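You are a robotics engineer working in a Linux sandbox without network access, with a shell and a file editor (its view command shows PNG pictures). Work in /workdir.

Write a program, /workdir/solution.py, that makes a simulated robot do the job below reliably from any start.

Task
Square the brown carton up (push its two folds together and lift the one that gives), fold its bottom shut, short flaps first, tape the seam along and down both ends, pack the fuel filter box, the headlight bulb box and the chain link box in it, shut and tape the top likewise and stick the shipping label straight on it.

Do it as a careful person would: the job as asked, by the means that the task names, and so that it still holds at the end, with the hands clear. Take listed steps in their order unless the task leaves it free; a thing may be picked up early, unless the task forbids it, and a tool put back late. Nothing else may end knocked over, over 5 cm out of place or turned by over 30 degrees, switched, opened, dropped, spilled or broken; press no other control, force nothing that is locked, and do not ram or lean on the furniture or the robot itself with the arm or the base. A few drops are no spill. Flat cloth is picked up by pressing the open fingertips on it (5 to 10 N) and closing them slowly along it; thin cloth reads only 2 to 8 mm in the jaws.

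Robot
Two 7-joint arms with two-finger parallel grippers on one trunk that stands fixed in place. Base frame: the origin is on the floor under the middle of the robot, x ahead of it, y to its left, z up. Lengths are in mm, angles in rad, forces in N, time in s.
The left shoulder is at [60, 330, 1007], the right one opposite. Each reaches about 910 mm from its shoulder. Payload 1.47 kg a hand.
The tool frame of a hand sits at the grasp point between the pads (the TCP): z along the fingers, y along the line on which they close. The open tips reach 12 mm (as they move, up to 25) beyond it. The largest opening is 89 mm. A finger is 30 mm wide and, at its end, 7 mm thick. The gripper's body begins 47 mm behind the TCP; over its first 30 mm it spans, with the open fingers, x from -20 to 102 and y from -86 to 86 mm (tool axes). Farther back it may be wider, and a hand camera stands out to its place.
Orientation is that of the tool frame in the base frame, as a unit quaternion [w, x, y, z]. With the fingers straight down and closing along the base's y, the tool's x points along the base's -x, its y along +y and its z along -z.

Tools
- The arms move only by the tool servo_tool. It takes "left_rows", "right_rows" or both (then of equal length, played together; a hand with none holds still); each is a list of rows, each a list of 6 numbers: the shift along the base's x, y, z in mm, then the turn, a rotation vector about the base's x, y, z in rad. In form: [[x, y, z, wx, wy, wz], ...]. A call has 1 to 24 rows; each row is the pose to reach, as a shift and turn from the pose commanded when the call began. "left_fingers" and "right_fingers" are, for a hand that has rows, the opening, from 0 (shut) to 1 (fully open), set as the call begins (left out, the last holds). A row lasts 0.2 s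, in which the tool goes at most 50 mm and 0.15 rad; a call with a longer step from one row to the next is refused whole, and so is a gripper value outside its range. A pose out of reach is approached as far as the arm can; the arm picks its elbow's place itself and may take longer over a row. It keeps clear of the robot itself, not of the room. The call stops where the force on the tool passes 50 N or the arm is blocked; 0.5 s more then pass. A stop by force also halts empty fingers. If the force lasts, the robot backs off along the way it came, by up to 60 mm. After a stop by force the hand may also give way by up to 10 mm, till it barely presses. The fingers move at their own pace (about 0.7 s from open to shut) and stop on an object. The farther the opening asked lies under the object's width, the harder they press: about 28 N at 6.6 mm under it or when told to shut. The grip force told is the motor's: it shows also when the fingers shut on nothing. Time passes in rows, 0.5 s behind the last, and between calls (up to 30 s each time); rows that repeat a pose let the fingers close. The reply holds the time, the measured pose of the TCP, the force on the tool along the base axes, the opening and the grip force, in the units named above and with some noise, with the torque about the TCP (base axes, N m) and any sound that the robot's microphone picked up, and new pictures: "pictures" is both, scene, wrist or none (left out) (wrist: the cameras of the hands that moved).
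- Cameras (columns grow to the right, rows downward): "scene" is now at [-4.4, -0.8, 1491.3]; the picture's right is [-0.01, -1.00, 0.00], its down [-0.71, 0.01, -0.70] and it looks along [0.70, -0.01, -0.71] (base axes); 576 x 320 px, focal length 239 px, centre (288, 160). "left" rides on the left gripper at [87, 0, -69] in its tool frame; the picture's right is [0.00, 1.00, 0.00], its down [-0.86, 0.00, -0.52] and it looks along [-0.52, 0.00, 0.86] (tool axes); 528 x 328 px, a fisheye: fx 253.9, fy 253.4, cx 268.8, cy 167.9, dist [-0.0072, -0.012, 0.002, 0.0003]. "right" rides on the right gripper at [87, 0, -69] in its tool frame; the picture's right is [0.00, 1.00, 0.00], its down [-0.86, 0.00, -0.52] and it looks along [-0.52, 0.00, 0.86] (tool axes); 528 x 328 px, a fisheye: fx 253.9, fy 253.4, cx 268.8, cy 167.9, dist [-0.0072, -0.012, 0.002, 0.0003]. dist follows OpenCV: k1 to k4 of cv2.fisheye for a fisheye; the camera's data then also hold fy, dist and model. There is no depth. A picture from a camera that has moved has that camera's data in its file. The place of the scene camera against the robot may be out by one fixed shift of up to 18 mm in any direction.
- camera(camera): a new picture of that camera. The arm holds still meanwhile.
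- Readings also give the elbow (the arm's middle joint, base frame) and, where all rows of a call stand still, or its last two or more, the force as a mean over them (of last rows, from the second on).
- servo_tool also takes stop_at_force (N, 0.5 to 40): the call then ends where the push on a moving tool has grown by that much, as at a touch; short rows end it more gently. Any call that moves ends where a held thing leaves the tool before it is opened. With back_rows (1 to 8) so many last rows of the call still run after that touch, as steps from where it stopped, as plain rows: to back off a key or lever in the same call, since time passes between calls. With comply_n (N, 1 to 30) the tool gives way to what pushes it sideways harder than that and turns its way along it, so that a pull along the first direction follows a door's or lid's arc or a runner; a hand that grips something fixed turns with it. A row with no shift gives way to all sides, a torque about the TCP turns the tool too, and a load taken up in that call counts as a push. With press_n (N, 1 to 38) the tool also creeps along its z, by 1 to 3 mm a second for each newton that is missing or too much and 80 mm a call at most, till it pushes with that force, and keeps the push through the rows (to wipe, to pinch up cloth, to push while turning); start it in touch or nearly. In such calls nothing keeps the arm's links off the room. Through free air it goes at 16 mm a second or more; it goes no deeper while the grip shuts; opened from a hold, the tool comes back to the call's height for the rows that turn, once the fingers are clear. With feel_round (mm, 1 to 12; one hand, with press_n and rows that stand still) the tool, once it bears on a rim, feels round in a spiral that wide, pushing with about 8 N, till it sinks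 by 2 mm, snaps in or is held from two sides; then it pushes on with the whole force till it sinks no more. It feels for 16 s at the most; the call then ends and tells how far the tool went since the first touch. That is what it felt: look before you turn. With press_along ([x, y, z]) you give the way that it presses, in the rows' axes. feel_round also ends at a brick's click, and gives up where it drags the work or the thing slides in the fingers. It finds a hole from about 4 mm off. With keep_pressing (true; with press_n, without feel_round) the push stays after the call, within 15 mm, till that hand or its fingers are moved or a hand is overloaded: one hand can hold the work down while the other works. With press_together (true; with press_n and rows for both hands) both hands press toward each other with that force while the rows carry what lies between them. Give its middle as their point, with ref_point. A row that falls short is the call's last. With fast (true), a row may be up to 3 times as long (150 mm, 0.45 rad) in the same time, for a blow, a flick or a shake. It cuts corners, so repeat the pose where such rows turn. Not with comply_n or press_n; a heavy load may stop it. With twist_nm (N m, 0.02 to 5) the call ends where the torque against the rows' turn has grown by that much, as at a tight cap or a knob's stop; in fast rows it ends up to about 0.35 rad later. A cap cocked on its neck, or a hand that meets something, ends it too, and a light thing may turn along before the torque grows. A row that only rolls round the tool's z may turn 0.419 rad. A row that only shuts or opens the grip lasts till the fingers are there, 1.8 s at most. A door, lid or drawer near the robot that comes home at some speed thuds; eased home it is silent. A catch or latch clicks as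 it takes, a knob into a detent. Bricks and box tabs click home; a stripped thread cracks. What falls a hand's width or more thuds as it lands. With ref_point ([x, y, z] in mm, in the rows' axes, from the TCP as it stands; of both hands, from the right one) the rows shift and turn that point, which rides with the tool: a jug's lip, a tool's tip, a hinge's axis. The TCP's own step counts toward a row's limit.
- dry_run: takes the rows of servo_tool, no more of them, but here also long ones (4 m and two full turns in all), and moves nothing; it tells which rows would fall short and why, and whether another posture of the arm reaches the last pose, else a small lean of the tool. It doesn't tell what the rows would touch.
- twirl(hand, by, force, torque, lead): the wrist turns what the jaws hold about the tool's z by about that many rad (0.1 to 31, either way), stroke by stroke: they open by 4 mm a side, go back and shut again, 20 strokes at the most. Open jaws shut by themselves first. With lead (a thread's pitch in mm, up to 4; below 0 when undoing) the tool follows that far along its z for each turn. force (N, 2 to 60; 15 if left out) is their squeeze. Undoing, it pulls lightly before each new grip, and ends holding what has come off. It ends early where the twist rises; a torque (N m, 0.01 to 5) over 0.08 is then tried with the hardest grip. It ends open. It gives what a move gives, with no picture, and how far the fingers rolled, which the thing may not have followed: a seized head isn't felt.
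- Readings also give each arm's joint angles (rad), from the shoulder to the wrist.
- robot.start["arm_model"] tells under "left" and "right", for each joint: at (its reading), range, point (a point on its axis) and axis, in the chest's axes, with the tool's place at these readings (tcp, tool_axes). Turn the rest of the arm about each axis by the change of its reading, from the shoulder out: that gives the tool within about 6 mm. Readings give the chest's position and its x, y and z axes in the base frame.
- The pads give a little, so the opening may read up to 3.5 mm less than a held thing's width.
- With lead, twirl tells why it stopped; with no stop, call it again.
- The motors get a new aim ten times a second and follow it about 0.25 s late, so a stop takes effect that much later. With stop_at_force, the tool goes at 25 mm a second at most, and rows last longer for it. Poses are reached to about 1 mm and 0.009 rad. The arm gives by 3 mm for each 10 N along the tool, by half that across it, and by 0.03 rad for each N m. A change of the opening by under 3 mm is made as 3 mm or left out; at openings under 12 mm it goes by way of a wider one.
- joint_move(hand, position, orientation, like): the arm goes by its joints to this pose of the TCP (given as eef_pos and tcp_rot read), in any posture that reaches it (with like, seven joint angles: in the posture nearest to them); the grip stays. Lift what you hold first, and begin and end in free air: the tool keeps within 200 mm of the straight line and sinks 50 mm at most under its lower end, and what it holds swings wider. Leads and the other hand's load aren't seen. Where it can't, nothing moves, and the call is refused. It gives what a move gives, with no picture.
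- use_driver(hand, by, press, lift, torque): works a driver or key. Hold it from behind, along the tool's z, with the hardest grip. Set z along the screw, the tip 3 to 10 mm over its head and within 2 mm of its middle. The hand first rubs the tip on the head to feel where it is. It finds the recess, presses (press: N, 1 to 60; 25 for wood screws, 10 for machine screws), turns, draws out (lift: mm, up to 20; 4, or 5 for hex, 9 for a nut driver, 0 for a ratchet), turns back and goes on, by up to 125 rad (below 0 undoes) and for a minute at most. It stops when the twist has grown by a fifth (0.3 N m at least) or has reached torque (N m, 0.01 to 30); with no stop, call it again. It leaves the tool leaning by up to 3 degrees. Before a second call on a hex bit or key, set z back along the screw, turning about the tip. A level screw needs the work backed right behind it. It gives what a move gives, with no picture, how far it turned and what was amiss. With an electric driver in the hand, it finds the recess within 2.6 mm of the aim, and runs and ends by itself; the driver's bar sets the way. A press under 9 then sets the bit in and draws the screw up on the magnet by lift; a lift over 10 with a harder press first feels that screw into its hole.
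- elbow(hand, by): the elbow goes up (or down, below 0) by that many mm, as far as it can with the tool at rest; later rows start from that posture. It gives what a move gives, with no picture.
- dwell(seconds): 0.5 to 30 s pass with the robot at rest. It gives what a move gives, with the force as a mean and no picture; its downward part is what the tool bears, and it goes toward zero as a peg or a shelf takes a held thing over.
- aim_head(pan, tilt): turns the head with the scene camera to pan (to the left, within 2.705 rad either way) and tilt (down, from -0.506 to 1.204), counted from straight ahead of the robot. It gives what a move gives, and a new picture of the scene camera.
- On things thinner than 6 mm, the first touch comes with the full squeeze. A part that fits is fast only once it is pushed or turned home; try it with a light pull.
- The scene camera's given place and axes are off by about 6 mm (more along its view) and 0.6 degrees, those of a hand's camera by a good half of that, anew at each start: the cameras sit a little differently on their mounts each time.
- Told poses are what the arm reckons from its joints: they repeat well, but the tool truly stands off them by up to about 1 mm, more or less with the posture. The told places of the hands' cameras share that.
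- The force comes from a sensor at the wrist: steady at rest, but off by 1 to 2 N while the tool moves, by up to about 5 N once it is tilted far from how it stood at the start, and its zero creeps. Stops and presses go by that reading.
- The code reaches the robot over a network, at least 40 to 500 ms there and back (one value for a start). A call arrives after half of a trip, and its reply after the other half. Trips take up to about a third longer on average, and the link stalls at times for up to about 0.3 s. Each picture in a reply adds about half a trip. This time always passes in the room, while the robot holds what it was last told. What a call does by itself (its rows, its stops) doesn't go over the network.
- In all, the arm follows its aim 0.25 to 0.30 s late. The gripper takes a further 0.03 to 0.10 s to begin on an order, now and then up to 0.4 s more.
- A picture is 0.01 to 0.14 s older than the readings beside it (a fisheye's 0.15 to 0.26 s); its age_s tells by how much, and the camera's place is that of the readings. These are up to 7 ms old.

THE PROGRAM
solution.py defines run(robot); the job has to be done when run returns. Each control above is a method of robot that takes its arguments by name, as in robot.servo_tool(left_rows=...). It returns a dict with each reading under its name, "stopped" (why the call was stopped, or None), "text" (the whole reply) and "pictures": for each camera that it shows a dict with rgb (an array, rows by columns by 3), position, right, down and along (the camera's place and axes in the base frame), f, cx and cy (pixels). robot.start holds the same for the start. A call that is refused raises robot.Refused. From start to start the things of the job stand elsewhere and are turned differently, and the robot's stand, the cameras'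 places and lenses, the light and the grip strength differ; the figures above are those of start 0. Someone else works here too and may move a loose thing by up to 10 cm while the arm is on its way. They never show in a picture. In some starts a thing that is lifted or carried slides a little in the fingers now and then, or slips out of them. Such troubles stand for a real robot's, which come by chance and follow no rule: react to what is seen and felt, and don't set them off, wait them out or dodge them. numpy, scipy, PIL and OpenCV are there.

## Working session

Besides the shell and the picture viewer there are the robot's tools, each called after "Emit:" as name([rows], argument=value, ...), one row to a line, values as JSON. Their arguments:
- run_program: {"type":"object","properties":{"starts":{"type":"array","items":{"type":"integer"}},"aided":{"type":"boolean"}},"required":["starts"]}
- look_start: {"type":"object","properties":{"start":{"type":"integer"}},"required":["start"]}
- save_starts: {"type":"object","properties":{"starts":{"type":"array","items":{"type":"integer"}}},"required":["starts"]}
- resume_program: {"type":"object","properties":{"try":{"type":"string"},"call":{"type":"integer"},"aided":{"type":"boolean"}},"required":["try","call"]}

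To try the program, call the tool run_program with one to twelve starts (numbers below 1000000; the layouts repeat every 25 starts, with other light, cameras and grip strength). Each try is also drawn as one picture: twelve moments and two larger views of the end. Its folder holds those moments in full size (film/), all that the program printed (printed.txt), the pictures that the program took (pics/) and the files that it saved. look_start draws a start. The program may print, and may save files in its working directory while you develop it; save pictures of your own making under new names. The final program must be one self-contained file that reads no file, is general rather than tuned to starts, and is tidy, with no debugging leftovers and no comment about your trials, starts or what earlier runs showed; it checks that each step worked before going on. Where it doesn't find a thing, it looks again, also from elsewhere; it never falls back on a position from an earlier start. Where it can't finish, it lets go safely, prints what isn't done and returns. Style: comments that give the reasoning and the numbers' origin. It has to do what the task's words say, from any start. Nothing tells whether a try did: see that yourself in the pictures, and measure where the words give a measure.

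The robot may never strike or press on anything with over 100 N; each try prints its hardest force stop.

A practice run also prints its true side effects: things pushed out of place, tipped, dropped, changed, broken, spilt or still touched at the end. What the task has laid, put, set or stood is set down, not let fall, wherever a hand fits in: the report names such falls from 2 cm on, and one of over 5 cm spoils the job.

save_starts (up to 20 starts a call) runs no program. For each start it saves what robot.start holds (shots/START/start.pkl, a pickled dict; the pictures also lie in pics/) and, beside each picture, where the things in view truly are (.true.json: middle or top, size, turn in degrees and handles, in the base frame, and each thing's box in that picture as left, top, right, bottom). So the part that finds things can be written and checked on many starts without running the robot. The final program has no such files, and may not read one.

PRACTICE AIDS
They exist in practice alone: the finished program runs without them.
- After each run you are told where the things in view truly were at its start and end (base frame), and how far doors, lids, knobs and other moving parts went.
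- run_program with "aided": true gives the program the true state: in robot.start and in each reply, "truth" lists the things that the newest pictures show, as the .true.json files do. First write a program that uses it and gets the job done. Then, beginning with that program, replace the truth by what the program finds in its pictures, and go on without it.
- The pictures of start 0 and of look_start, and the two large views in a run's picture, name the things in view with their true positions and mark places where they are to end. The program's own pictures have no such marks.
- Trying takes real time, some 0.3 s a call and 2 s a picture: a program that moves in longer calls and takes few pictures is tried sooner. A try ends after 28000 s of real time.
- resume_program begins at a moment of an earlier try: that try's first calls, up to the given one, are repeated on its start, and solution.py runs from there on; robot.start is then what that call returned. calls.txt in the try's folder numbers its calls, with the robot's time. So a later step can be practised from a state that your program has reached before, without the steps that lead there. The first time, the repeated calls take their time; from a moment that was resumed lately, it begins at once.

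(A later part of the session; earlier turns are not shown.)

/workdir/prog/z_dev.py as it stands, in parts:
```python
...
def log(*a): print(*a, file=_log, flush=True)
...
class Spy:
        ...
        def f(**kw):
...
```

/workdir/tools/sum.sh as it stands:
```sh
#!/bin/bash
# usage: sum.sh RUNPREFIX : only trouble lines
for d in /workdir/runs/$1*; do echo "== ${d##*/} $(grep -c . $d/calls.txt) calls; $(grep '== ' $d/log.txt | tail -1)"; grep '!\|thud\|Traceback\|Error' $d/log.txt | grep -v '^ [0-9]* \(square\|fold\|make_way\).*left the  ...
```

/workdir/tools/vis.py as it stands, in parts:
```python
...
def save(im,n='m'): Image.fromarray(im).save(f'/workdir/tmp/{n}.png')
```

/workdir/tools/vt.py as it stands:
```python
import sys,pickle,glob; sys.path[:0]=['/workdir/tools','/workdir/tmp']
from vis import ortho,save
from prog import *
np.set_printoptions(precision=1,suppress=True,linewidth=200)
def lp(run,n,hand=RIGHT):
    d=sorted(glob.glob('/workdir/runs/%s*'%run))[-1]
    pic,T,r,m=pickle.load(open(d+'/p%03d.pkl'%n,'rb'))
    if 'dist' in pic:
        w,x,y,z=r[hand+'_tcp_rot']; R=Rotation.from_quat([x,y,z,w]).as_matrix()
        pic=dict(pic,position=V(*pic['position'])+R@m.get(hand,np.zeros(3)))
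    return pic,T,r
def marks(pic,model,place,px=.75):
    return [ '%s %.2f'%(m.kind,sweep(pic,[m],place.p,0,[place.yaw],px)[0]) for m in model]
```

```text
truly, at the end (base frame, mm): brown carton middle [586.0, -179.0, 850.0], turned -90.0 degrees; shipping label middle [508.0, -176.0, 900.0], turned -180.0 degrees; brown carton left wall middle [510.0, -73.0, 850.0], turned to 89.5 degrees (shut 90.0, open 0.0); brown carton left top flap middle [510.0, -111.0, 894.0], turned to 89.7 degrees (shut 90.0, open 0.0); label stand middle [686.0, -38.0, 837.0], turned -87.0 degrees; red tape gun middle [639.0, -674.0, 829.0], turned -2.0 degrees; brown carton front top flap middle [548.0, -179.0, 898.0], turned to 90.0 degrees (shut 90.0, open 0.0); brown carton back top flap middle [471.0, -180.0, 898.0], turned to 90.0 degrees (shut 90.0, open 0.0); brown carton back wall middle [433.0, -180.0, 850.0], turned to 90.5 degrees (shut 90.0, open 0.0); brown carton right top flap middle [509.0, -248.0, 894.0], turned to 89.7 degrees (shut 90.0, open 0.0); brown carton right wall middle [509.0, -287.0, 850.0], turned to 89.5 degrees (shut 90.0, open 0.0)
truly, parts that move: brown carton front bottom flap turns from 90 (shut) to 0 (open) degrees: 0 at the start, 0 to 90.3 on the way, 90 at the end; brown carton left bottom flap turns from 90 (shut) to 0 (open) degrees: 0 at the start, 0 to 90 on the way, 89.7 at the end; brown carton back bottom flap turns from 90 (shut) to 0 (open) degrees: 0 at the start, 0 to 90.3 on the way, 90 at the end; brown carton left wall turns from 90 (shut) to 0 (open) degrees: 2 at the start, 2 to 135 on the way, 89.5 at the end; brown carton back wall turns from 90 (shut) to 0 (open) degrees: 178 at the start, 45 to 178 on the way, 90.5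 at the end; brown carton left top flap turns from 90 (shut) to 0 (open) degrees: 0 at the start, 0 to 90 on the way, 89.7 at the end; brown carton front top flap turns from 90 (shut) to 0 (open) degrees: 0 at the start, -1.2 to 90.3 on the way, 90 at the end; brown carton back top flap turns from 90 (shut) to 0 (open) degrees: 0 at the start, -1.1 to 90.3 on the way, 90 at the end
SETBACK pack the chain link box the left hand has lost its load

start 62: the program ran to its end; ended at 714 s after 399 calls; force stops 0; side effects: none; picture: runs/056_start62/film.png
truly, at the start (base frame, mm): brown carton middle [569.0, -268.0, 802.0], turned -80.0 degrees; fuel filter box middle [548.0, -57.0, 822.0], turned 26.0 degrees; brown carton inside top [528.0, -275.0, 878.0], turned -80.0 degrees; headlight bulb box middle [676.0, 88.0, 820.0], turned 35.0 degrees; chain link box middle [480.0, 210.0, 814.0], turned 16.0 degrees; shipping label middle [669.0, -40.0, 875.0], turned -98.0 degrees; brown carton back bottom flap middle [510.0, -430.0, 811.0], turned to 0.0 degrees (shut 90.0, open 0.0); brown carton back wall middle [595.0, -415.0, 811.0], turned to 178.0 degrees (shut 90.0, open 0.0); brown carton front bottom flap middle [484.0, -283.0, 802.0], turned to 0.0 degrees (shut 90.0, open 0.0); brown carton left bottom flap middle [483.0, -252.0, 808.0], turned to 0.0 degrees (shut 90.0, open 0.0); brown carton left wall middle [564.0, -238.0, 808.0], turned to 2.0 degrees (shut 90.0, open 0.0); brown carton back top flap middle [680.0, -400.0, 811.0], turned to 0.0 degrees (shut 90.0, open 0.0); red tape gun middle [600.0, -614.0, 829.0], turned 21.0 degrees; brown carton front top flap middle [654.0, -253.0, 802.0], turned to 0.0 degrees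 (shut 90.0, open 0.0); brown carton left top flap middle [645.0, -224.0, 808.0], turned to 0.0 degrees (shut 90.0, open 0.0); label stand middle [687.0, -43.0, 837.0], turned -98.0 degrees
truly, at the end (base frame, mm): brown carton middle [582.0, -179.0, 850.0], turned -90.0 degrees; fuel filter box middle [506.0, -132.0, 830.0], turned -90.0 degrees; headlight bulb box middle [674.0, 91.0, 820.0], turned 36.0 degrees; chain link box middle [480.0, 210.0, 814.0], turned 16.0 degrees; shipping label middle [669.0, -40.0, 875.0], turned -98.0 degrees; brown carton right top flap middle [505.0, -286.0, 933.0], turned to -0.0 degrees (shut 90.0, open 0.0); red tape gun middle [600.0, -614.0, 829.0], turned 21.0 degrees; brown carton left top flap middle [505.0, -72.0, 933.0], turned to 0.0 degrees (shut 90.0, open 0.0); brown carton right wall middle [505.0, -286.0, 850.0], turned to 89.7 degrees (shut 90.0, open 0.0); brown carton back top flap middle [428.0, -179.0, 937.0], turned to -0.3 degrees (shut 90.0, open 0.0); brown carton left wall middle [505.0, -72.0, 850.0], turned to 89.7 degrees (shut 90.0, open 0.0); brown carton front top flap middle [582.0, -179.0, 936.0], turned to -0.4 degrees (shut 90.0, open 0.0)
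truly, parts that move: brown carton back bottom flap turns from 90 (shut) to 0 (open) degrees: 0 at the start, 0 to 90.3 on the way, 89.6 at the end; brown carton back wall turns from 90 (shut) to 0 (open) degrees: 178 at the start, 45 to 178 on the way, 90.3 at the end; brown carton front bottom flap turns from 90 (shut) to 0 (open) degrees: 0 at the start, 0 to 90.3 on the way, 90 at the end; brown carton left bottom flap turns from 90 (shut) to 0 (open) degrees: 0 at the start, 0 to 90 on the way, 89.7 at the end; brown carton left wall turns from 90 (shut) to 0 (open) degrees: 2 at the start, 2 to 135 on the way, 89.7 at the end; brown carton back top flap turns from 90 (shut) to 0 (open) degrees: 0 at the start, -0.7 to 2.7 on the way, -0.3 at the end; brown carton front top flap turns from 90 (shut) to 0 (open) degrees: 0 at the start, -0.8 to 5.6 on the way, -0.4 at the end; brown carton left top flap turns from 90 (shut) to 0 (open) degrees: 0 at the start, 0 to 0 on the way, 0 at the end
SETBACK pack the headlight bulb box the jaws missed the headlight bulb box
SETBACK pack the headlight bulb box the jaws missed the headlight bulb box
SETBACK pack the headlight bulb box the jaws missed the headlight bulb box

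start 68: the program ran to its end; ended at 1119 s after 606 calls; force stops 0; side effects: none; picture: runs/056_start68/film.png
truly, at the start (base frame, mm): brown carton middle [536.0, -141.0, 802.0], turned -113.0 degrees; fuel filter box middle [510.0, 107.0, 822.0], turned 170.0 degrees; brown carton inside top [497.0, -124.0, 879.0], turned -113.0 degrees; headlight bulb box middle [589.0, 243.0, 820.0], turned -22.0 degrees; chain link box middle [449.0, 303.0, 814.0], turned -74.0 degrees; shipping label middle [622.0, 90.0, 875.0], turned -90.0 degrees; brown carton back bottom flap middle [397.0, -244.0, 811.0], turned to 0.0 degrees (shut 90.0, open 0.0); brown carton back wall middle [476.0, -279.0, 811.0], turned to 178.0 degrees (shut 90.0, open 0.0); brown carton front bottom flap middle [456.0, -107.0, 802.0], turned to -0.0 degrees (shut 90.0, open 0.0); brown carton left bottom flap middle [472.0, -81.0, 808.0], turned to 0.0 degrees (shut 90.0, open 0.0); brown carton left wall middle [548.0, -114.0, 808.0], turned to 2.0 degrees (shut 90.0, open 0.0); brown carton back top flap middle [555.0, -313.0, 811.0], turned to 0.0 degrees (shut 90.0, open 0.0); brown carton front top flap middle [615.0, -176.0, 802.0], turned to -0.0 degrees (shut 90.0, open 0.0); brown carton left top flap middle [623.0, -147.0, 808.0], turned to 0.0 degrees (shut 90.0, open 0.0); label stand middle [640.0, 90.0, 837.0], turned -90.0 degrees
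truly, at the end (base frame, mm): brown carton middle [584.0, -181.0, 850.0], turned -91.0 degrees; shipping label middle [509.0, -178.0, 900.0], turned 179.0 degrees; label stand middle [640.0, 90.0, 837.0], turned -90.0 degrees; brown carton left wall middle [509.0, -74.0, 850.0], turned to 89.3 degrees (shut 90.0, open 0.0); brown carton left top flap middle [509.0, -112.0, 894.0], turned to 89.7 degrees (shut 90.0, open 0.0); red tape gun middle [579.0, -539.0, 829.0], turned -10.0 degrees; brown carton front top flap middle [546.0, -181.0, 898.0], turned to 90.0 degrees (shut 90.0, open 0.0); brown carton back top flap middle [469.0, -181.0, 898.0], turned to 90.0 degrees (shut 90.0, open 0.0); brown carton right wall middle [506.0, -288.0, 850.0], turned to 89.3 degrees (shut 90.0, open 0.0); brown carton right top flap middle [506.0, -249.0, 894.0], turned to 89.7 degrees (shut 90.0, open 0.0); brown carton back wall middle [431.0, -180.0, 850.0], turned to 90.7 degrees (shut 90.0, open 0.0)
truly, parts that move: brown carton back bottom flap turns from 90 (shut) to 0 (open) degrees: 0 at the start, 0 to 90.3 on the way, 90 at the end; brown carton back wall turns from 90 (shut) to 0 (open) degrees: 178 at the start, 45 to 178 on the way, 90.7 at the end; brown carton front bottom flap turns from 90 (shut) to 0 (open) degrees: -0 at the start, -0 to 90.3 on the way, 90 at the end; brown carton left bottom flap turns from 90 (shut) to 0 (open) degrees: 0 at the start, 0 to 90 on the way, 89.7 at the end; brown carton left wall turns from 90 (shut) to 0 (open) degrees: 2 at the start, 2 to 135 on the way, 89.3 at the end; brown carton back top flap turns from 90 (shut) to 0 (open) degrees: 0 at the start, -1 to 90.3 on the way, 90 at the end; brown carton front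 top flap turns from 90 (shut) to 0 (open) degrees: -0 at the start, -1.4 to 90.3 on the way, 90 at the end; brown carton left top flap turns from 90 (shut) to 0 (open) degrees: 0 at the start, 0 to 90 on the way, 89.7 at the end
SETBACK pack the fuel filter box the fuel filter box is no longer at the fingers
SETBACK pack the fuel filter box the fuel filter box is no longer at the fingers

start 69: the program ran to its end; ended at 1125 s after 633 calls; force stops 0; side effects: none; picture: runs/056_start69/film.png
truly, at the start (base frame, mm): fuel filter box middle [417.0, 31.0, 822.0], turned 71.0 degrees; brown carton inside top [573.0, -183.0, 879.0], turned 178.0 degrees; headlight bulb box middle [509.0, 210.0, 820.0], turned -88.0 degrees; chain link box middle [528.0, 103.0, 814.0], turned 6.0 degrees; shipping label middle [536.0, -18.0, 875.0], turned -96.0 degrees; brown carton back wall middle [422.0, -220.0, 811.0], turned to 178.0 degrees (shut 90.0, open 0.0); label stand middle [553.0, -20.0, 837.0], turned -96.0 degrees; brown carton back top flap middle [419.0, -307.0, 811.0], turned to 0.0 degrees (shut 90.0, open 0.0); brown carton back bottom flap middle [424.0, -134.0, 811.0], turned to 0.0 degrees (shut 90.0, open 0.0); brown carton right bottom flap middle [394.0, -137.0, 804.0], turned to -0.0 degrees (shut 90.0, open 0.0); brown carton front top flap middle [569.0, -311.0, 802.0], turned to -0.0 degrees (shut 90.0, open 0.0); brown carton left wall middle [601.0, -226.0, 808.0], turned to 2.0 degrees (shut 90.0, open 0.0); brown carton front bottom flap middle [574.0, -139.0, 802.0], turned to -0.0 degrees (shut 90.0, open 0.0); brown carton left top flap middle [599.0, -308.0, 808.0], turned to 0.0 degrees (shut 90.0, open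 0.0); brown carton left bottom flap middle [604.0, -143.0, 808.0], turned to 0.0 degrees (shut 90.0, open 0.0)
truly, at the end (base frame, mm): brown carton middle [525.0, -241.0, 850.0], turned -90.0 degrees; shipping label middle [447.0, -240.0, 900.0], turned 180.0 degrees; label stand middle [553.0, -20.0, 837.0], turned -96.0 degrees; red tape gun middle [577.0, -657.0, 829.0], turned 4.0 degrees; brown carton left wall middle [449.0, -133.0, 850.0], turned to 90.3 degrees (shut 90.0, open 0.0); brown carton left top flap middle [448.0, -171.0, 894.0], turned to 89.7 degrees (shut 90.0, open 0.0); brown carton front top flap middle [487.0, -241.0, 898.0], turned to 90.0 degrees (shut 90.0, open 0.0); brown carton back top flap middle [409.0, -239.0, 898.0], turned to 90.0 degrees (shut 90.0, open 0.0); brown carton right wall middle [447.0, -347.0, 850.0], turned to 90.3 degrees (shut 90.0, open 0.0); brown carton right top flap middle [448.0, -309.0, 894.0], turned to 89.7 degrees (shut 90.0, open 0.0); brown carton back wall middle [371.0, -239.0, 850.0], turned to 89.7 degrees (shut 90.0, open 0.0)
truly, parts that move: brown carton back wall turns from 90 (shut) to 0 (open) degrees: 178 at the start, 45 to 178 on the way, 89.7 at the end; brown carton back top flap turns from 90 (shut) to 0 (open) degrees: 0 at the start, -0.4 to 90.3 on the way, 90 at the end; brown carton back bottom flap turns from 90 (shut) to 0 (open) degrees: 0 at the start, 0 to 90.3 on the way, 90 at the end; brown carton right bottom flap turns from 90 (shut) to 0 (open) degrees: -0 at the start, -0 to 91 on the way, 89.7 at the end; brown carton front top flap turns from 90 (shut) to 0 (open) degrees: -0 at the start, -1 to 90.3 on the way, 90 at the end; brown carton left wall turns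 from 90 (shut) to 0 (open) degrees: 2 at the start, 2 to 135 on the way, 90.3 at the end; brown carton front bottom flap turns from 90 (shut) to 0 (open) degrees: -0 at the start, -0 to 90.3 on the way, 90 at the end; brown carton left top flap turns from 90 (shut) to 0 (open) degrees: 0 at the start, 0 to 90 on the way, 89.7 at the end
SETBACK tape the bottom the right hand has lost its load

start 72: the program ran to its end; ended at 1119 s after 575 calls; force stops 0; side effects: none; picture: runs/056_start72/film.png
truly, at the start (base frame, mm): brown carton middle [486.0, -242.0, 802.0], turned -94.0 degrees; fuel filter box middle [423.0, 0.0, 822.0], turned -162.0 degrees; brown carton inside top [444.0, -239.0, 878.0], turned -94.0 degrees; headlight bulb box middle [409.0, 115.0, 820.0], turned 146.0 degrees; chain link box middle [581.0, 135.0, 814.0], turned 180.0 degrees; shipping label middle [556.0, -19.0, 875.0], turned -98.0 degrees; brown carton left bottom flap middle [406.0, -206.0, 808.0], turned to 0.0 degrees (shut 90.0, open 0.0); brown carton front bottom flap middle [400.0, -236.0, 802.0], turned to 0.0 degrees (shut 90.0, open 0.0); brown carton left wall middle [489.0, -212.0, 808.0], turned to 2.0 degrees (shut 90.0, open 0.0); label stand middle [574.0, -21.0, 837.0], turned -98.0 degrees; brown carton back bottom flap middle [390.0, -385.0, 811.0], turned to 0.0 degrees (shut 90.0, open 0.0); brown carton back wall middle [476.0, -391.0, 811.0], turned to 178.0 degrees (shut 90.0, open 0.0); brown carton left top flap middle [571.0, -218.0, 808.0], turned to 0.0 degrees (shut 90.0, open 0.0); brown carton front top flap middle [573.0, -248.0, 802.0], turned to 0.0 degrees (shut 90.0, open 0.0); brown carton back top flap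 middle [562.0, -398.0, 811.0], turned to 0.0 degrees (shut 90.0, open 0.0)
truly, at the end (base frame, mm): brown carton middle [549.0, -229.0, 850.0], turned -90.0 degrees; shipping label middle [475.0, -230.0, 900.0], turned -179.0 degrees; label stand middle [574.0, -21.0, 837.0], turned -98.0 degrees; brown carton left wall middle [471.0, -125.0, 850.0], turned to 88.1 degrees (shut 90.0, open 0.0); red tape gun middle [535.0, -630.0, 829.0], turned 6.0 degrees; brown carton left top flap middle [473.0, -163.0, 894.0], turned to 89.7 degrees (shut 90.0, open 0.0); brown carton front top flap middle [511.0, -229.0, 898.0], turned to 90.0 degrees (shut 90.0, open 0.0); brown carton back top flap middle [433.0, -234.0, 898.0], turned to 90.0 degrees (shut 90.0, open 0.0); brown carton right wall middle [473.0, -338.0, 850.0], turned to 88.1 degrees (shut 90.0, open 0.0); brown carton right top flap middle [471.0, -300.0, 894.0], turned to 89.7 degrees (shut 90.0, open 0.0); brown carton back wall middle [395.0, -234.0, 850.0], turned to 91.9 degrees (shut 90.0, open 0.0)
truly, parts that move: brown carton left bottom flap turns from 90 (shut) to 0 (open) degrees: 0 at the start, 0 to 90 on the way, 89.7 at the end; brown carton front bottom flap turns from 90 (shut) to 0 (open) degrees: 0 at the start, 0 to 90.3 on the way, 90 at the end; brown carton left wall turns from 90 (shut) to 0 (open) degrees: 2 at the start, 2 to 135 on the way, 88.1 at the end; brown carton back bottom flap turns from 90 (shut) to 0 (open) degrees: 0 at the start, 0 to 90.3 on the way, 90 at the end; brown carton back wall turns from 90 (shut) to 0 (open) degrees: 178 at the start, 45 to 178 on the way, 91.9 at the end; brown carton left top flap turns from 90 (shut) to 0 (open) degrees: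 0 at the start, 0 to 90 on the way, 89.7 at the end; brown carton front top flap turns from 90 (shut) to 0 (open) degrees: 0 at the start, -2.2 to 90.3 on the way, 90 at the end; brown carton back top flap turns from 90 (shut) to 0 (open) degrees: 0 at the start, -0.6 to 90.3 on the way, 90 at the end

start 50: the program ran to its end; ended at 927 s after 418 calls; force stops 0; side effects: none; picture: runs/056_start50/film.png
truly, at the start (base frame, mm): brown carton middle [658.0, -162.0, 802.0], turned -97.0 degrees; fuel filter box middle [599.0, 229.0, 822.0], turned 31.0 degrees; brown carton inside top [616.0, -157.0, 878.0], turned -97.0 degrees; headlight bulb box middle [574.0, 91.0, 820.0], turned 75.0 degrees; chain link box middle [738.0, 246.0, 814.0], turned -139.0 degrees; shipping label middle [673.0, 78.0, 875.0], turned -91.0 degrees; brown carton front bottom flap middle [572.0, -152.0, 802.0], turned to 0.0 degrees (shut 90.0, open 0.0); brown carton left bottom flap middle [580.0, -122.0, 808.0], turned to 0.0 degrees (shut 90.0, open 0.0); brown carton back bottom flap middle [554.0, -300.0, 811.0], turned to 0.0 degrees (shut 90.0, open 0.0)
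truly, at the end (base frame, mm): brown carton middle [622.0, -181.0, 850.0], turned -90.0 degrees; fuel filter box middle [544.0, -130.0, 830.0], turned -90.0 degrees; chain link box middle [733.0, 249.0, 814.0], turned -135.0 degrees; shipping label middle [673.0, 78.0, 875.0], turned -91.0 degrees; brown carton right top flap middle [545.0, -287.0, 933.0], turned to -0.0 degrees (shut 90.0, open 0.0); red tape gun middle [667.0, -565.0, 829.0], turned 22.0 degrees; brown carton left top flap middle [546.0, -74.0, 933.0], turned to 0.0 degrees (shut 90.0, open 0.0); brown carton right wall middle [544.0, -287.0, 851.0], turned to 89.7 degrees (shut 90.0, open 0.0); label stand middle [691.0, 78.0, 837.0], turned -91.0 degrees; brown carton back top flap middle [468.0, -180.0, 938.0], turned to -1.4 degrees (shut 90.0, open 0.0); brown carton left wall middle [545.0, -74.0, 851.0], turned to 89.7 degrees (shut 90.0, open 0.0)
truly, parts that move: brown carton front bottom flap turns from 90 (shut) to 0 (open) degrees: 0 at the start, 0 to 90.3 on the way, 89.9 at the end; brown carton left bottom flap turns from 90 (shut) to 0 (open) degrees: 0 at the start, 0 to 90 on the way, 89.7 at the end; brown carton back bottom flap turns from 90 (shut) to 0 (open) degrees: 0 at the start, 0 to 90.3 on the way, 89.3 at the end; brown carton back wall turns from 90 (shut) to 0 (open) degrees: 178 at the start, 45 to 178 on the way, 90.3 at the end; brown carton back top flap turns from 90 (shut) to 0 (open) degrees: 0 at the start, -1.4 to 2.8 on the way, -1.4 at the end; brown carton left wall turns from 90 (shut) to 0 (open) degrees: 2 at the start, 2 to 135 on the way, 89.7 at the end; brown carton left top flap turns from 90 (shut) to 0 (open) degrees: 0 at the start, 0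 to 0 on the way, 0 at the end; brown carton front top flap turns from 90 (shut) to 0 (open) degrees: 0 at the start, -1.2 to 3.5 on the way, -1.2 at the end
SETBACK pack the chain link box the jaws missed the chain link box
SETBACK pack the chain link box the jaws missed the chain link box
SETBACK pack the chain link box the jaws missed the chain link box

start 54: the program ran to its end; ended at 1334 s after 648 calls; force stops 0; side effects: none; picture: runs/056_start54/film.png
truly, at the start (base frame, mm): fuel filter box middle [557.0, 306.0, 822.0], turned -136.0 degrees; brown carton inside top [548.0, -104.0, 878.0], turned -117.0 degrees; headlight bulb box middle [463.0, 43.0, 820.0], turned -10.0 degrees; chain link box middle [549.0, 84.0, 814.0], turned 83.0 degrees; shipping label middle [646.0, 83.0, 875.0], turned -71.0 degrees; brown carton back bottom flap middle [440.0, -217.0, 811.0], turned to 0.0 degrees (shut 90.0, open 0.0); brown carton right bottom flap middle [430.0, -246.0, 804.0], turned to -0.0 degrees (shut 90.0, open 0.0); brown carton back wall middle [517.0, -257.0, 811.0], turned to 178.0 degrees (shut 90.0, open 0.0); brown carton front bottom flap middle [509.0, -84.0, 802.0], turned to 0.0 degrees (shut 90.0, open 0.0); brown carton left bottom flap middle [526.0, -59.0, 808.0], turned to 0.0 degrees (shut 90.0, open 0.0); label stand middle [663.0, 89.0, 837.0], turned -71.0 degrees; brown carton back top flap middle [594.0, -296.0, 811.0], turned to 0.0 degrees (shut 90.0, open 0.0); brown carton left wall middle [600.0, -97.0, 808.0], turned to 2.0 degrees (shut 90.0, open 0.0); brown carton front top flap middle [663.0, -163.0, 802.0], turned to 0.0 degrees (shut 90.0, open 0.0); brown carton left top flap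 middle [673.0, -134.0, 808.0], turned to 0.0 degrees (shut 90.0, open 0.0); red tape gun middle [587.0, -480.0, 829.0], turned 4.0 degrees
truly, at the end (base frame, mm): brown carton middle [590.0, -176.0, 850.0], turned -90.0 degrees; brown carton inside top [513.0, -176.0, 808.0], turned -90.0 degrees; shipping label middle [515.0, -178.0, 900.0], turned -179.0 degrees; label stand middle [663.0, 89.0, 837.0], turned -71.0 degrees; brown carton left wall middle [514.0, -72.0, 850.0], turned to 87.6 degrees (shut 90.0, open 0.0); brown carton left top flap middle [515.0, -110.0, 894.0], turned to 89.7 degrees (shut 90.0, open 0.0); red tape gun middle [588.0, -480.0, 829.0], turned 3.0 degrees; brown carton right top flap middle [511.0, -247.0, 894.0], turned to 89.7 degrees (shut 90.0, open 0.0); brown carton front top flap middle [552.0, -176.0, 898.0], turned to 89.9 degrees (shut 90.0, open 0.0); brown carton right wall middle [513.0, -285.0, 850.0], turned to 87.6 degrees (shut 90.0, open 0.0); brown carton back top flap middle [475.0, -181.0, 898.0], turned to 89.9 degrees (shut 90.0, open 0.0); brown carton back wall middle [436.0, -181.0, 850.0], turned to 92.4 degrees (shut 90.0, open 0.0)
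truly, parts that move: brown carton back bottom flap turns from 90 (shut) to 0 (open) degrees: 0 at the start, 0 to 90.3 on the way, 90 at the end; brown carton right bottom flap turns from 90 (shut) to 0 (open) degrees: -0 at the start, -0 to 90.5 on the way, 89.7 at the end; brown carton back wall turns from 90 (shut) to 0 (open) degrees: 178 at the start, 45 to 178 on the way, 92.4 at the end; brown carton front bottom flap turns from 90 (shut) to 0 (open) degrees: 0 at the start, 0 to 90.3 on the way, 90 at the end; brown carton left bottom flap turns from 90 (shut) to 0 (open) degrees: 0 at the start, 0 to 90 on the way, 89.7 at the end; brown carton back top flap turns from 90 (shut) to 0 (open) degrees: 0 at the start, -1.1 to 90.3 on the way, 89.9 at the end; brown carton left wall turns from 90 (shut) to 0 (open) degrees: 2 at the start, 2 to 135 on the way, 87.6 at the end; brown carton front top flap turns from 90 (shut) to 0 (open) degrees: 0 at the start, -1.5 to 90.3 on the way, 89.9 at the end
SETBACK pack the fuel filter box the load does not come to rest where it should
SETBACK pack the chain link box the fingers met something above the chain link box

start 56: the program ran to its end; ended at 1208 s after 622 calls; force stops 0; side effects: none; picture: runs/056_start56/film.png
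truly, at the start (base frame, mm): brown carton middle [441.0, -175.0, 802.0], turned -86.0 degrees; fuel filter box middle [438.0, 32.0, 822.0], turned -36.0 degrees; brown carton inside top [399.0, -178.0, 878.0], turned -86.0 degrees; headlight bulb box middle [487.0, 199.0, 820.0], turned -63.0 degrees; chain link box middle [584.0, 283.0, 814.0], turned 147.0 degrees; shipping label middle [597.0, 61.0, 875.0], turned -98.0 degrees; brown carton left wall middle [439.0, -145.0, 808.0], turned to 2.0 degrees (shut 90.0, open 0.0); brown carton left bottom flap middle [357.0, -150.0, 808.0], turned to 0.0 degrees (shut 90.0, open 0.0); brown carton front bottom flap middle [355.0, -181.0, 802.0], turned to 0.0 degrees (shut 90.0, open 0.0); brown carton back wall middle [451.0, -325.0, 811.0], turned to 178.0 degrees (shut 90.0, open 0.0); brown carton back bottom flap middle [364.0, -330.0, 811.0], turned to 0.0 degrees (shut 90.0, open 0.0); brown carton left top flap middle [521.0, -140.0, 808.0], turned to 0.0 degrees (shut 90.0, open 0.0); brown carton front top flap middle [527.0, -170.0, 802.0], turned to 0.0 degrees (shut 90.0, open 0.0); brown carton back top flap middle [537.0, -319.0, 811.0], turned to 0.0 degrees (shut 90.0, open 0.0); label stand middle [615.0, 59.0, 837.0], turned -98.0 degrees; red tape gun middle [543.0, -518.0, 829.0], turned 13.0 degrees
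truly, at the end (base frame, mm): brown carton middle [572.0, -191.0, 850.0], turned -90.0 degrees; shipping label middle [493.0, -193.0, 900.0], turned -180.0 degrees; label stand middle [615.0, 58.0, 837.0], turned -98.0 degrees; brown carton left wall middle [495.0, -84.0, 850.0], turned to 90.1 degrees (shut 90.0, open 0.0); brown carton left top flap middle [495.0, -122.0, 894.0], turned to 89.7 degrees (shut 90.0, open 0.0); red tape gun middle [545.0, -519.0, 829.0], turned 14.0 degrees; brown carton front top flap middle [534.0, -191.0, 898.0], turned to 90.0 degrees (shut 90.0, open 0.0); brown carton back top flap middle [456.0, -191.0, 898.0], turned to 90.0 degrees (shut 90.0, open 0.0); brown carton right wall middle [495.0, -298.0, 850.0], turned to 90.1 degrees (shut 90.0, open 0.0); brown carton right top flap middle [495.0, -260.0, 894.0], turned to 89.7 degrees (shut 90.0, open 0.0); brown carton back wall middle [418.0, -191.0, 850.0], turned to 89.9 degrees (shut 90.0, open 0.0)
truly, parts that move: brown carton left wall turns from 90 (shut) to 0 (open) degrees: 2 at the start, 2 to 135 on the way, 90.1 at the end; brown carton left bottom flap turns from 90 (shut) to 0 (open) degrees: 0 at the start, 0 to 90 on the way, 89.7 at the end; brown carton front bottom flap turns from 90 (shut) to 0 (open) degrees: 0 at the start, 0 to 90.3 on the way, 90 at the end; brown carton back wall turns from 90 (shut) to 0 (open) degrees: 178 at the start, 45 to 178 on the way, 89.9 at the end; brown carton back bottom flap turns from 90 (shut) to 0 (open) degrees: 0 at the start, 0 to 90.3 on the way, 90 at the end; brown carton left top flap turns from 90 (shut) to 0 (open) degrees: 0 at the start, 0 to 90 on the way, 89.7 at the end; brown carton front top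 flap turns from 90 (shut) to 0 (open) degrees: 0 at the start, -1.3 to 90.3 on the way, 90 at the end; brown carton back top flap turns from 90 (shut) to 0 (open) degrees: 0 at the start, -1.1 to 90.3 on the way, 90 at the end
SETBACK tape the top the right hand has lost its load

start 71: the program ran to its end; ended at 1114 s after 582 calls; force stops 0; side effects: none; picture: runs/056_start71/film.png
truly, at the start (base frame, mm): brown carton middle [461.0, -138.0, 802.0], turned -84.0 degrees; fuel filter box middle [438.0, 27.0, 822.0], turned 20.0 degrees; brown carton inside top [419.0, -142.0, 879.0], turned -84.0 degrees; headlight bulb box middle [419.0, 112.0, 820.0], turned -9.0 degrees; chain link box middle [503.0, 295.0, 814.0], turned 114.0 degrees; shipping label middle [571.0, 60.0, 875.0], turned -55.0 degrees; label stand middle [586.0, 71.0, 837.0], turned -55.0 degrees; brown carton left bottom flap middle [376.0, -116.0, 808.0], turned to 0.0 degrees (shut 90.0, open 0.0); brown carton front bottom flap middle [375.0, -147.0, 802.0], turned to -0.0 degrees (shut 90.0, open 0.0); brown carton back bottom flap middle [391.0, -296.0, 811.0], turned to 0.0 degrees (shut 90.0, open 0.0); brown carton left wall middle [458.0, -108.0, 808.0], turned to 2.0 degrees (shut 90.0, open 0.0); brown carton back wall middle [476.0, -287.0, 811.0], turned to 178.0 degrees (shut 90.0, open 0.0); brown carton left top flap middle [540.0, -100.0, 808.0], turned to 0.0 degrees (shut 90.0, open 0.0); brown carton front top flap middle [547.0, -129.0, 802.0], turned to -0.0 degrees (shut 90.0, open 0.0); brown carton back top flap middle [562.0, -278.0, 811.0], turned to 0.0 degrees (shut 90.0, open 0.0)
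truly, at the end (base frame, mm): brown carton middle [558.0, -181.0, 850.0], turned -91.0 degrees; shipping label middle [482.0, -177.0, 900.0], turned -180.0 degrees; label stand middle [586.0, 71.0, 837.0], turned -55.0 degrees; brown carton left wall middle [482.0, -74.0, 850.0], turned to 89.1 degrees (shut 90.0, open 0.0); brown carton left top flap middle [482.0, -112.0, 894.0], turned to 89.7 degrees (shut 90.0, open 0.0); red tape gun middle [554.0, -481.0, 829.0], turned 26.0 degrees; brown carton front top flap middle [520.0, -180.0, 898.0], turned to 90.0 degrees (shut 90.0, open 0.0); brown carton back top flap middle [442.0, -181.0, 898.0], turned to 90.0 degrees (shut 90.0, open 0.0); brown carton right wall middle [480.0, -287.0, 850.0], turned to 89.1 degrees (shut 90.0, open 0.0); brown carton right top flap middle [480.0, -249.0, 894.0], turned to 89.7 degrees (shut 90.0, open 0.0); brown carton back wall middle [404.0, -181.0, 850.0], turned to 90.9 degrees (shut 90.0, open 0.0)
truly, parts that move: brown carton left bottom flap turns from 90 (shut) to 0 (open) degrees: 0 at the start, 0 to 91.2 on the way, 89.7 at the end; brown carton front bottom flap turns from 90 (shut) to 0 (open) degrees: -0 at the start, -0 to 90.3 on the way, 90 at the end; brown carton back bottom flap turns from 90 (shut) to 0 (open) degrees: 0 at the start, 0 to 90.3 on the way, 90 at the end; brown carton left wall turns from 90 (shut) to 0 (open) degrees: 2 at the start, 2 to 135 on the way, 89.1 at the end; brown carton back wall turns from 90 (shut) to 0 (open) degrees: 178 at the start, 45 to 178 on the way, 90.9 at the end; brown carton left top flap turns from 90 (shut) to 0 (open) degrees: 0 at the start, 0 to 90 on the way, 89.7 at the end; brown carton front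 top flap turns from 90 (shut) to 0 (open) degrees: -0 at the start, -1.5 to 90.3 on the way, 90 at the end; brown carton back top flap turns from 90 (shut) to 0 (open) degrees: 0 at the start, -1.3 to 90.3 on the way, 90 at the end
```

```bash
cd /workdir && W=130 N=8 tools/sum.sh 056 | grep -v '!q\|hold_aside.*left the tool'
```

```text
== 056_start50 418 calls; == STEP 10 pack the chain link box call 361 808s
 181 hold_aside:1182   L[539,-93,1022|F 0.2,-0.1,0.6|g48] C 466,-179,924 y-91 t90  !STOP stopped in row 3 (left hand): the held th
 240 release_lid:1194   L[437,-127,1039|F 0.3,0.1,0.4|g0] !short 10 q 0.3,-0.0,0.6,2.1,-0.0,0.4,0.0 C 466,-182,924 y-92 t90  
!! SETBACK pack the chain link box the jaws missed the chain link box
!! SETBACK pack the chain link box the jaws missed the chain link box
!! SETBACK pack the chain link box the jaws missed the chain link box
== 056_start53 432 calls; == STEP 10 pack the chain link box call 375 688s
 197 hold_aside:1182   L[540,-94,1022|F -0.6,0.6,0.1|g48] C 466,-180,924 y-90 t90  !STOP stopped in row 3 (left hand): the held th
 255 release_lid:1194   L[439,-129,1039|F -0.5,0.1,0.2|g0] !short 11 q 0.4,0.0,0.5,2.1,-0.0,0.4,0.0   
!! SETBACK pack the chain link box the jaws missed the chain link box
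!! SETBACK pack the chain link box the jaws missed the chain link box
!! SETBACK pack the chain link box the jaws missed the chain link box
== 056_start54 648 calls; == STEP 14 leave the tape gun in its place call 645 1327s
 184 hold_aside:1182   L[504,-94,1021|F -0.3,0.4,-0.7|g48] C 429,-175,924 y-91 t90  !STOP stopped in row 3 (left hand): the held t
 242 release_lid:1194   L[405,-127,1039|F 0.5,0.7,-0.7|g0] !short 10 q 0.3,-0.1,0.6,2.2,0.1,0.4,-0.0   
!! SETBACK pack the fuel filter box the load does not come to rest where it should
!! SETBACK pack the chain link box the fingers met something above the chain link box
 592 release_lid:1194   L[411,-122,966|F 0.3,1.1,-0.7|g0] !short 10 q 1.7,0.0,-0.8,2.3,0.0,0.2,-0.0 C 590,-176,850 y-90 t90  
== 056_start55 587 calls; == STEP 14 leave the tape gun in its place call 584 1083s
 142 keep_bearing:577   L[526,-135,1004|F -0.9,-0.5,8.2|g48] !short 21 q 0.7,0.3,-0.0,1.7,1.0,0.8,-1.6 r[F -1,-0,-6] C 448,-209,92
 143 keep_bearing:577   L[526,-135,1001|F -0.8,0.0,9.6|g48] !short 21 q 0.6,0.3,-0.0,1.7,1.0,0.8,-1.6 r[F -1,-0,-6] C 448,-209,924
 144 keep_bearing:577   L[526,-135,1001|F -1.4,0.3,12.6|g48] !short 24 q 0.6,0.3,-0.0,1.7,1.0,0.8,-1.6 r[F -1,-0,-6]   
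 145 keep_bearing:577   L[527,-135,1000|F -1.7,0.5,13.8|g48] !short 26 q 0.6,0.3,-0.0,1.7,1.0,0.8,-1.6 r[F -1,-0,-6]   
 179 hold_aside:1182   L[525,-124,1022|F -0.1,-0.2,-0.2|g48] !short 12 q 0.6,0.3,-0.0,1.7,0.9,0.8,-1.5 C 449,-208,924 y-90 t90  
 180 hold_aside:1183   L[465,-125,1022|F -0.1,0.0,-0.1|g48] !short 12 q 0.7,0.1,0.0,1.9,1.0,0.7,-1.5 C 449,-208,924 y-90 t90  
 181 hold_aside:1185   L[430,-192,1034|F 0.0,0.1,0.1|g0] !short 12 q 1.4,0.4,-0.1,2.1,1.0,-0.8,-1.4   
 236 release_lid:1194   L[421,-156,1039|F 0.2,-0.2,0.2|g0] !short 10 q 2.3,0.2,-1.4,2.0,0.4,0.5,-0.3   
== 056_start56 622 calls; == STEP 14 leave the tape gun in its place call 619 1201s
 185 hold_aside:1182   L[490,-104,1020|F 0.1,-0.1,-0.2|g48] C 419,-190,924 y-90 t90  !STOP stopped in row 3 (left hand): the held 
 244 release_lid:1194   L[389,-140,1038|F 0.1,-0.2,-0.1|g0] !short 9 q 0.2,-0.1,0.7,2.2,0.1,0.4,-0.0 C 418,-194,924 y-91 t90  
 435 tape:1207   l[F -1,1,6] R[492,-527,987|F 1.0,-0.5,-0.6|g0] C 571,-190,850 y-90 t90  !STOP stopped in row 8 (right hand): the 
!! SETBACK tape the top the right hand has lost its load
 476 keep_bearing:577   L[496,-117,933|F -1.9,1.0,6.8|g47] !short 26 q 0.7,0.3,-0.1,2.0,1.2,0.6,-1.8 r[F 0,-1,-5] C 571,-190,850 y
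 477 keep_bearing:577   L[496,-117,929|F -2.1,1.1,7.7|g47] !short 26 q 0.7,0.3,-0.1,1.9,1.2,0.6,-1.8 r[F 0,-1,-5] C 571,-190,850 y
 478 keep_bearing:577   L[496,-117,926|F -1.4,0.5,8.8|g47] !short 27 q 0.7,0.3,-0.1,2.0,1.2,0.6,-1.8 r[F 0,-1,-5] C 571,-190,850 y
== 056_start57 678 calls; 0.23 0.09 0.71 0.01 0.67 0.11 0.64 0.44 0.61 0.67 == STEP 13 stick the label on call 592 1041s
 128 park:950 trav  L[612,4,1032|F 1.8,0.4,-0.3|g0] lw86 C 601,-382,802 y-90 t0 heard thud !STOP stopped in row 7 (left hand): the
!! SETBACK stand it bottom up the left hand has lost its load
 247 hold_aside:1182   L[542,-94,1021|F 1.3,3.4,0.4|g48] C 467,-177,924 y-91 t90  !STOP stopped in row 3 (left hand): the held thi
 305 release_lid:1194   L[440,-127,1038|F 1.9,2.6,0.2|g0] !short 9 q 0.1,0.0,0.7,2.1,-0.0,0.4,0.1   
 306 measure:806 trav  L[450,257,1140|F 1.7,1.4,0.2|g0] !short 10 q -0.0,-0.6,0.1,2.2,0.3,1.1,-0.5   
 580 release_lid:1194   L[442,-120,967|F 2.4,3.1,0.0|g0] !short 10 q 1.2,0.1,-0.3,2.2,0.0,0.2,-0.0 C 625,-180,850 y-91 t90  
 581 measure:806 trav  L[451,260,1140|F 1.5,2.1,-0.1|g0] !short 10 q 0.8,-0.7,-0.5,2.2,-0.3,1.1,-0.1 C 625,-180,850 y-91 t90  
!! SETBACK stick the label on the label is still on its stand
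== 056_start60 612 calls; == STEP 14 leave the tape gun in its place call 609 1076s
 259 release_lid:1194   L[399,-126,1037|F 0.1,0.4,0.3|g0] !short 9 q 0.4,-0.1,0.5,2.2,0.1,0.4,-0.0   
 394 take:918   L[522,260,915|F -0.1,0.3,0.0|g0] lbf90 lw90 C 583,-177,850 y-90 t90 ch 530,260,814 y-6 t0  !STOP stopped in row 6 
!! SETBACK pack the chain link box the left hand has lost its load
 556 release_lid:1194   L[404,-117,967|F -0.1,0.9,0.0|g0] !short 10 q 2.4,0.2,-1.5,2.3,0.5,0.2,-0.4 C 586,-178,850 y-90 t90  
== 056_start62 399 calls; == STEP 9 pack the headlight bulb box call 342 624s
 253 release_lid:1194   L[398,-127,1038|F 0.1,-0.1,-0.3|g0] !short 9 q 0.3,-0.1,0.7,2.2,0.1,0.4,-0.0   
!! SETBACK pack the headlight bulb box the jaws missed the headlight bulb box
!! SETBACK pack the headlight bulb box the jaws missed the headlight bulb box
!! SETBACK pack the headlight bulb box the jaws missed the headlight bulb box
== 056_start68 606 calls; == STEP 14 leave the tape gun in its place call 603 1113s
 241 release_lid:1194   L[400,-130,1038|F -0.5,0.5,-0.9|g0] !short 9 q 0.4,-0.1,0.6,2.2,0.1,0.4,-0.0 C 427,-183,924 y-91 t90  
!! SETBACK pack the fuel filter box the fuel filter box is no longer at the fingers
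!! SETBACK pack the fuel filter box the fuel filter box is no longer at the fingers
 550 release_lid:1194   L[403,-126,966|F -0.5,0.8,-1.0|g0] !short 9 q 2.0,0.1,-1.0,2.3,0.1,0.2,-0.0 C 584,-181,850 y-91 t90  
== 056_start69 633 calls; == STEP 14 leave the tape gun in its place call 630 1119s
 173 tape:1207   l[F 0,1,6] R[484,-624,977|F 0.2,0.5,0.5|g0] C 369,-237,924 y-91 t90 heard thud !STOP stopped in row 7 (right hand
== 056_start71 582 calls; == STEP 14 leave the tape gun in its place call 579 1108s
 250 release_lid:1194   L[372,-126,1039|F 2.2,-0.6,2.9|g0] !short 10 q 0.3,-0.2,0.6,2.2,0.2,0.4,-0.1 C 399,-178,924 y-90 t90  
 251 measure:806 trav  L[450,260,1140|F 1.4,-1.1,2.3|g0] !short 10 q 0.1,-0.6,-0.0,2.2,0.2,1.1,-0.5   
 527 measure:806 trav  L[451,259,1139|F 1.3,-1.3,2.5|g0] !short 9 q -0.1,-0.6,0.1,2.2,0.3,1.1,-0.6 C 558,-180,850 y-91 t90  
== 056_start72 575 calls; == STEP 14 leave the tape gun in its place call 572 1112s
 184 hold_aside:1182   L[462,-143,1019|F -0.5,-0.2,0.4|g48] C 386,-227,924 y-90 t90  !STOP stopped in row 3 (left hand): the held 
 242 release_lid:1194   L[361,-177,1040|F -0.3,0.1,0.4|g0] !short 11 q 0.1,-0.0,1.0,2.1,-0.0,0.4,0.1 C 391,-230,924 y-91 t90  
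06:42:36
```

```bash
cd /workdir; cat > tools/lg.sh <<'EOF'
#!/bin/bash
# lg.sh RUN a b : log lines for calls a..b, without flap angles / carton
d=$(ls -d /workdir/runs/$1* | tail -1); awk -v a=$2 -v b=$3 '{n=($1=="."?$2:$1); if(n+0>0) c=n+0; if(c>=a&&c<=b) print}' $d/log.txt | grep -v "${SKIP:-^\.}" | sed -E 's/ (b[bt]f|f[bt]f|l[bt]f|r[bt]f|lw)-?[0-9]+//g' | { [ -z "$C" ] && sed -E 's/ C [-0-9,]+ y-?[0-9]+ t[0-9]+//' || cat; } | cut -c1-${W:-130}
EOF
chmod +x tools/lg.sh; for s in 53 62 50; do grep 'take:\|reach_down:' runs/056_start$s/log.txt | tail -3 | sed -E 's/ (b[bt]f|f[bt]f|l[bt]f|r[bt]f|lw)-?[0-9]+//g; s/ C [-0-9,]+ y-?[0-9]+ t[0-9]+//'; done; grep -B12 'no longer' runs/056_start68/log.txt | grep -v '^\.' | cut -c1-90; grep -n 'SETBACK' -B1 runs/056_start54/log.txt | cut -c1-170
```

```text
 424 reach_down:873   L[623,63,834|F -0.4,0.7,0.7|g64]  
 427 take:913 grip  L[623,64,834|F -0.7,0.7,0.6|g43]   
 428 take:915 grip  L[623,64,834|F -0.6,0.4,0.6|g60]   
 391 reach_down:873   L[648,78,843|F 0.1,0.4,0.1|g69]  
 394 take:913 grip  L[648,78,844|F 0.3,-0.1,2.2|g48]   
 395 take:915 grip  L[649,78,843|F 0.2,0.2,-0.2|g65]   
 410 reach_down:873   L[741,262,834|F -0.1,0.3,0.3|g64]  
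 413 take:913 grip  L[741,262,835|F 0.1,0.2,2.8|g43]   
 414 take:915 grip  L[740,262,834|F 0.1,0.2,0.2|g60]   
 # match fuel filter box 0.64 509.3,105.9 -10.3 moved -1.2,-0.8
 # match fuel filter box 0.72 513.9,105.6 -10.9 moved 3.3,-1.2
 # match fuel filter box 0.60 513.2,104.7 -13.2 moved 2.7,-2.1
 # match fuel filter box 0.71 516.7,104.6 -11.5 moved 6.2,-2.2
 309 pick_box:905   L[526,103,931|F -0.8,0.6,-0.7|g74] bbf90 fbf90 lbf90 lw89 C 581,-180,8
 310 reach_down:873   L[526,104,852|F -0.7,0.6,-0.6|g74] bbf90 fbf90 lbf90 lw89 C 581,-180
 # match fuel filter box 0.60 503.5,94.1 -9.2 moved -10.3,-11.5
 # match fuel filter box 0.59 515.9,106.3 -8.6 moved 2.0,0.7
 # match fuel filter box 0.59 507.7,95.0 -8.6 moved -6.1,-10.5
 # match fuel filter box 0.60 502.1,107.8 -10.3 moved -11.8,2.3
!! SETBACK pack the fuel filter box the fuel filter box is no longer at the fingers
--
 # match fuel filter box 0.63 508.4,106.1 -10.3 moved -5.5,0.5
 # match fuel filter box 0.72 512.9,105.8 -11.5 moved -1.0,0.2
 # match fuel filter box 0.58 514.9,96.7 -22.3 moved 1.0,-8.9
 # match fuel filter box 0.70 515.7,104.7 -11.5 moved 1.9,-0.9
 326 pick_box:905   L[526,104,930|F -0.4,0.3,-0.9|g74] bbf90 fbf90 lbf90 lw89 C 581,-180,8
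 327 reach_down:873   L[526,104,850|F -0.6,0.3,-0.6|g74] bbf90 fbf90 lbf90 lw89 C 581,-180
 # match fuel filter box 0.60 502.9,94.3 -9.2 moved -10.0,-11.5
 # match fuel filter box 0.59 515.6,106.4 -8.0 moved 2.8,0.6
 # match fuel filter box 0.57 510.4,94.0 -6.3 moved -2.4,-11.8
 # match fuel filter box 0.59 523.9,102.1 -13.8 moved 11.0,-3.7
!! SETBACK pack the fuel filter box the fuel filter box is no longer at the fingers
393- 321 set_down:923   L[507,-145,926|F -0.6,0.7,-2.1|g50] bbf90 fbf90 lbf90 lw88 rbf90 C 581,-177,850 y-90 t89 fu 508,-132,898 y91 t0  touch
394:!! SETBACK pack the fuel filter box the load does not come to rest where it should
--
515- 405 reach_down:873   L[533,85,840|F -0.8,-0.3,1.0|g89] bbf89 fbf90 lbf90 lw88 rbf90 C 586,-176,850 y-90 t89  touch
516:!! SETBACK pack the chain link box the fingers met something above the chain link box
```

```bash
cd /workdir && tools/lg.sh 056_start57 592 680 | grep -v '# match [fhc]' | cut -c1-150 | head -40; cd tools; cat > pp.py <<'EOF'
"""pp.py cols scale RUN:n ..."""
from vt import *
from PIL import Image
cols,sc=int(sys.argv[1]),float(sys.argv[2]); ims=[]
for a in sys.argv[3:]:
    run,ns=a.split(':')
    for n in ns.split(','):
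        d=sorted(glob.glob('/workdir/runs/%s*'%run))[-1]; k=min(int(f[-7:-4]) for f in glob.glob(d+'/p[0-9][0-9][0-9].pkl') if int(f[-7:-4])>=int(n))
        ims.append(cv2.resize(lp(run,k)[0]['rgb'],(int(528*sc),int(328*sc)),interpolation=cv2.INTER_AREA))
while len(ims)%cols: ims.append(ims[0]*0)
Image.fromarray(np.vstack([np.hstack(ims[i:i+cols]) for i in range(0,len(ims),cols)])).save('/workdir/tmp/m.png')
EOF
python3 pp.py 3 1 056_start68:307,311 056_start57:608,615
```

```text
 # match with its top taped z103 0.68 546.8,-180.8 -0.4 moved -0.0,-0.7
 # match label 0.86 722.5,-60.5 0.5 moved -6.0,-0.5
 608 pick_label:1322   L[525,125,1010|F 3.7,4.5,0.6|g89]   
 # match label 0.85 720.0,-57.5 0.5 moved -2.5,3.0
 612 pick_label:1325   L[627,-58,911|F -1.6,9.0,39.3|g27]   
 613 pick_label:1327   L[656,-64,911|F -5.0,0.6,21.8|g28]  
 614 pick_label:1328 grip  L[658,-60,907|F 0.2,1.3,18.2|g0]  
 615 pick_label:1329   L[656,-60,925|F 0.4,3.1,5.4|g0]  
 616 pick_label:1330   L[657,-58,1022|F 3.8,2.8,-0.2|g0]   
 # match label 0.85 722.0,-59.0 0.5 moved 2.0,-1.5
!! SETBACK stick the label on the label is still on its stand
 619 dev:0   l[F 4,3,0]  
 # match with its top taped z103 0.69 573.7,-183.9 -2.0 moved 26.9,-3.1
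 # match label 0.85 722.5,-60.0 0.5 moved -6.5,0.5
 635 pick_label:1322   L[525,125,1010|F 4.1,4.2,-0.9|g89]   
 # match label 0.85 719.9,-57.5 0.5 moved -2.5,2.5
 639 pick_label:1325   L[626,-59,906|F 1.9,4.2,32.8|g30]   
 640 pick_label:1327   L[654,-62,906|F -6.0,2.0,17.8|g30]  
 641 pick_label:1328 grip  L[654,-62,906|F -6.0,1.9,18.1|g0]   
 642 pick_label:1329   L[657,-58,921|F 3.5,2.9,-0.7|g0]  
 643 pick_label:1330   L[657,-58,1021|F 4.0,2.8,-0.4|g0]   
 # match label 0.63 721.2,-60.4 2.0 moved 1.3,-2.9
 646 stick_label:1343   L[575,-122,1021|F 2.3,5.6,0.0|g0] !q 0.5,1.1,-0.4,0.6,-1.5,-1.3,3.1   
 647 stick_label:1344   L[576,-122,982|F 2.2,5.5,-0.2|g0]   
white 0 area
!! SETBACK stick the label on the label is not in the fingers
 651 dev:0   l[F 2,5,-0]   
 655 let_go:1372 trav  L[573,-122,1031|F 2.0,5.5,-0.1|g0] !q 0.5,1.1,-0.4,0.7,-1.5,-1.3,3.1 !short 413 q 0.5,1.1,-0.4,0.7,-1.5,-1.
 # match with its top taped z103 0.68 599.8,-189.3 -2.0 moved 26.1,-5.4
 # match label 0.71 734.9,-59.1 -1.0 moved -3.0,1.5
 670 pick_label:1322   L[525,125,1010|F 4.3,4.4,-0.1|g89]   
 # match label 0.62 720.0,-60.3 3.5 moved -14.9,-1.3
 674 locate:797 trav  L[664,-39,1005|F 2.5,2.9,0.3|g89] !short 30 q 0.4,1.1,0.9,0.4,2.2,-1.1,-2.1   
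!! SETBACK stick the label on a pose is out of reach
 675 dev:0     
 676 let_go:1372 trav  L[664,-40,1008|F 2.6,2.6,-0.5|g89] !short 388 q 0.4,1.1,0.9,0.5,2.2,-1.1,-2.1   
```

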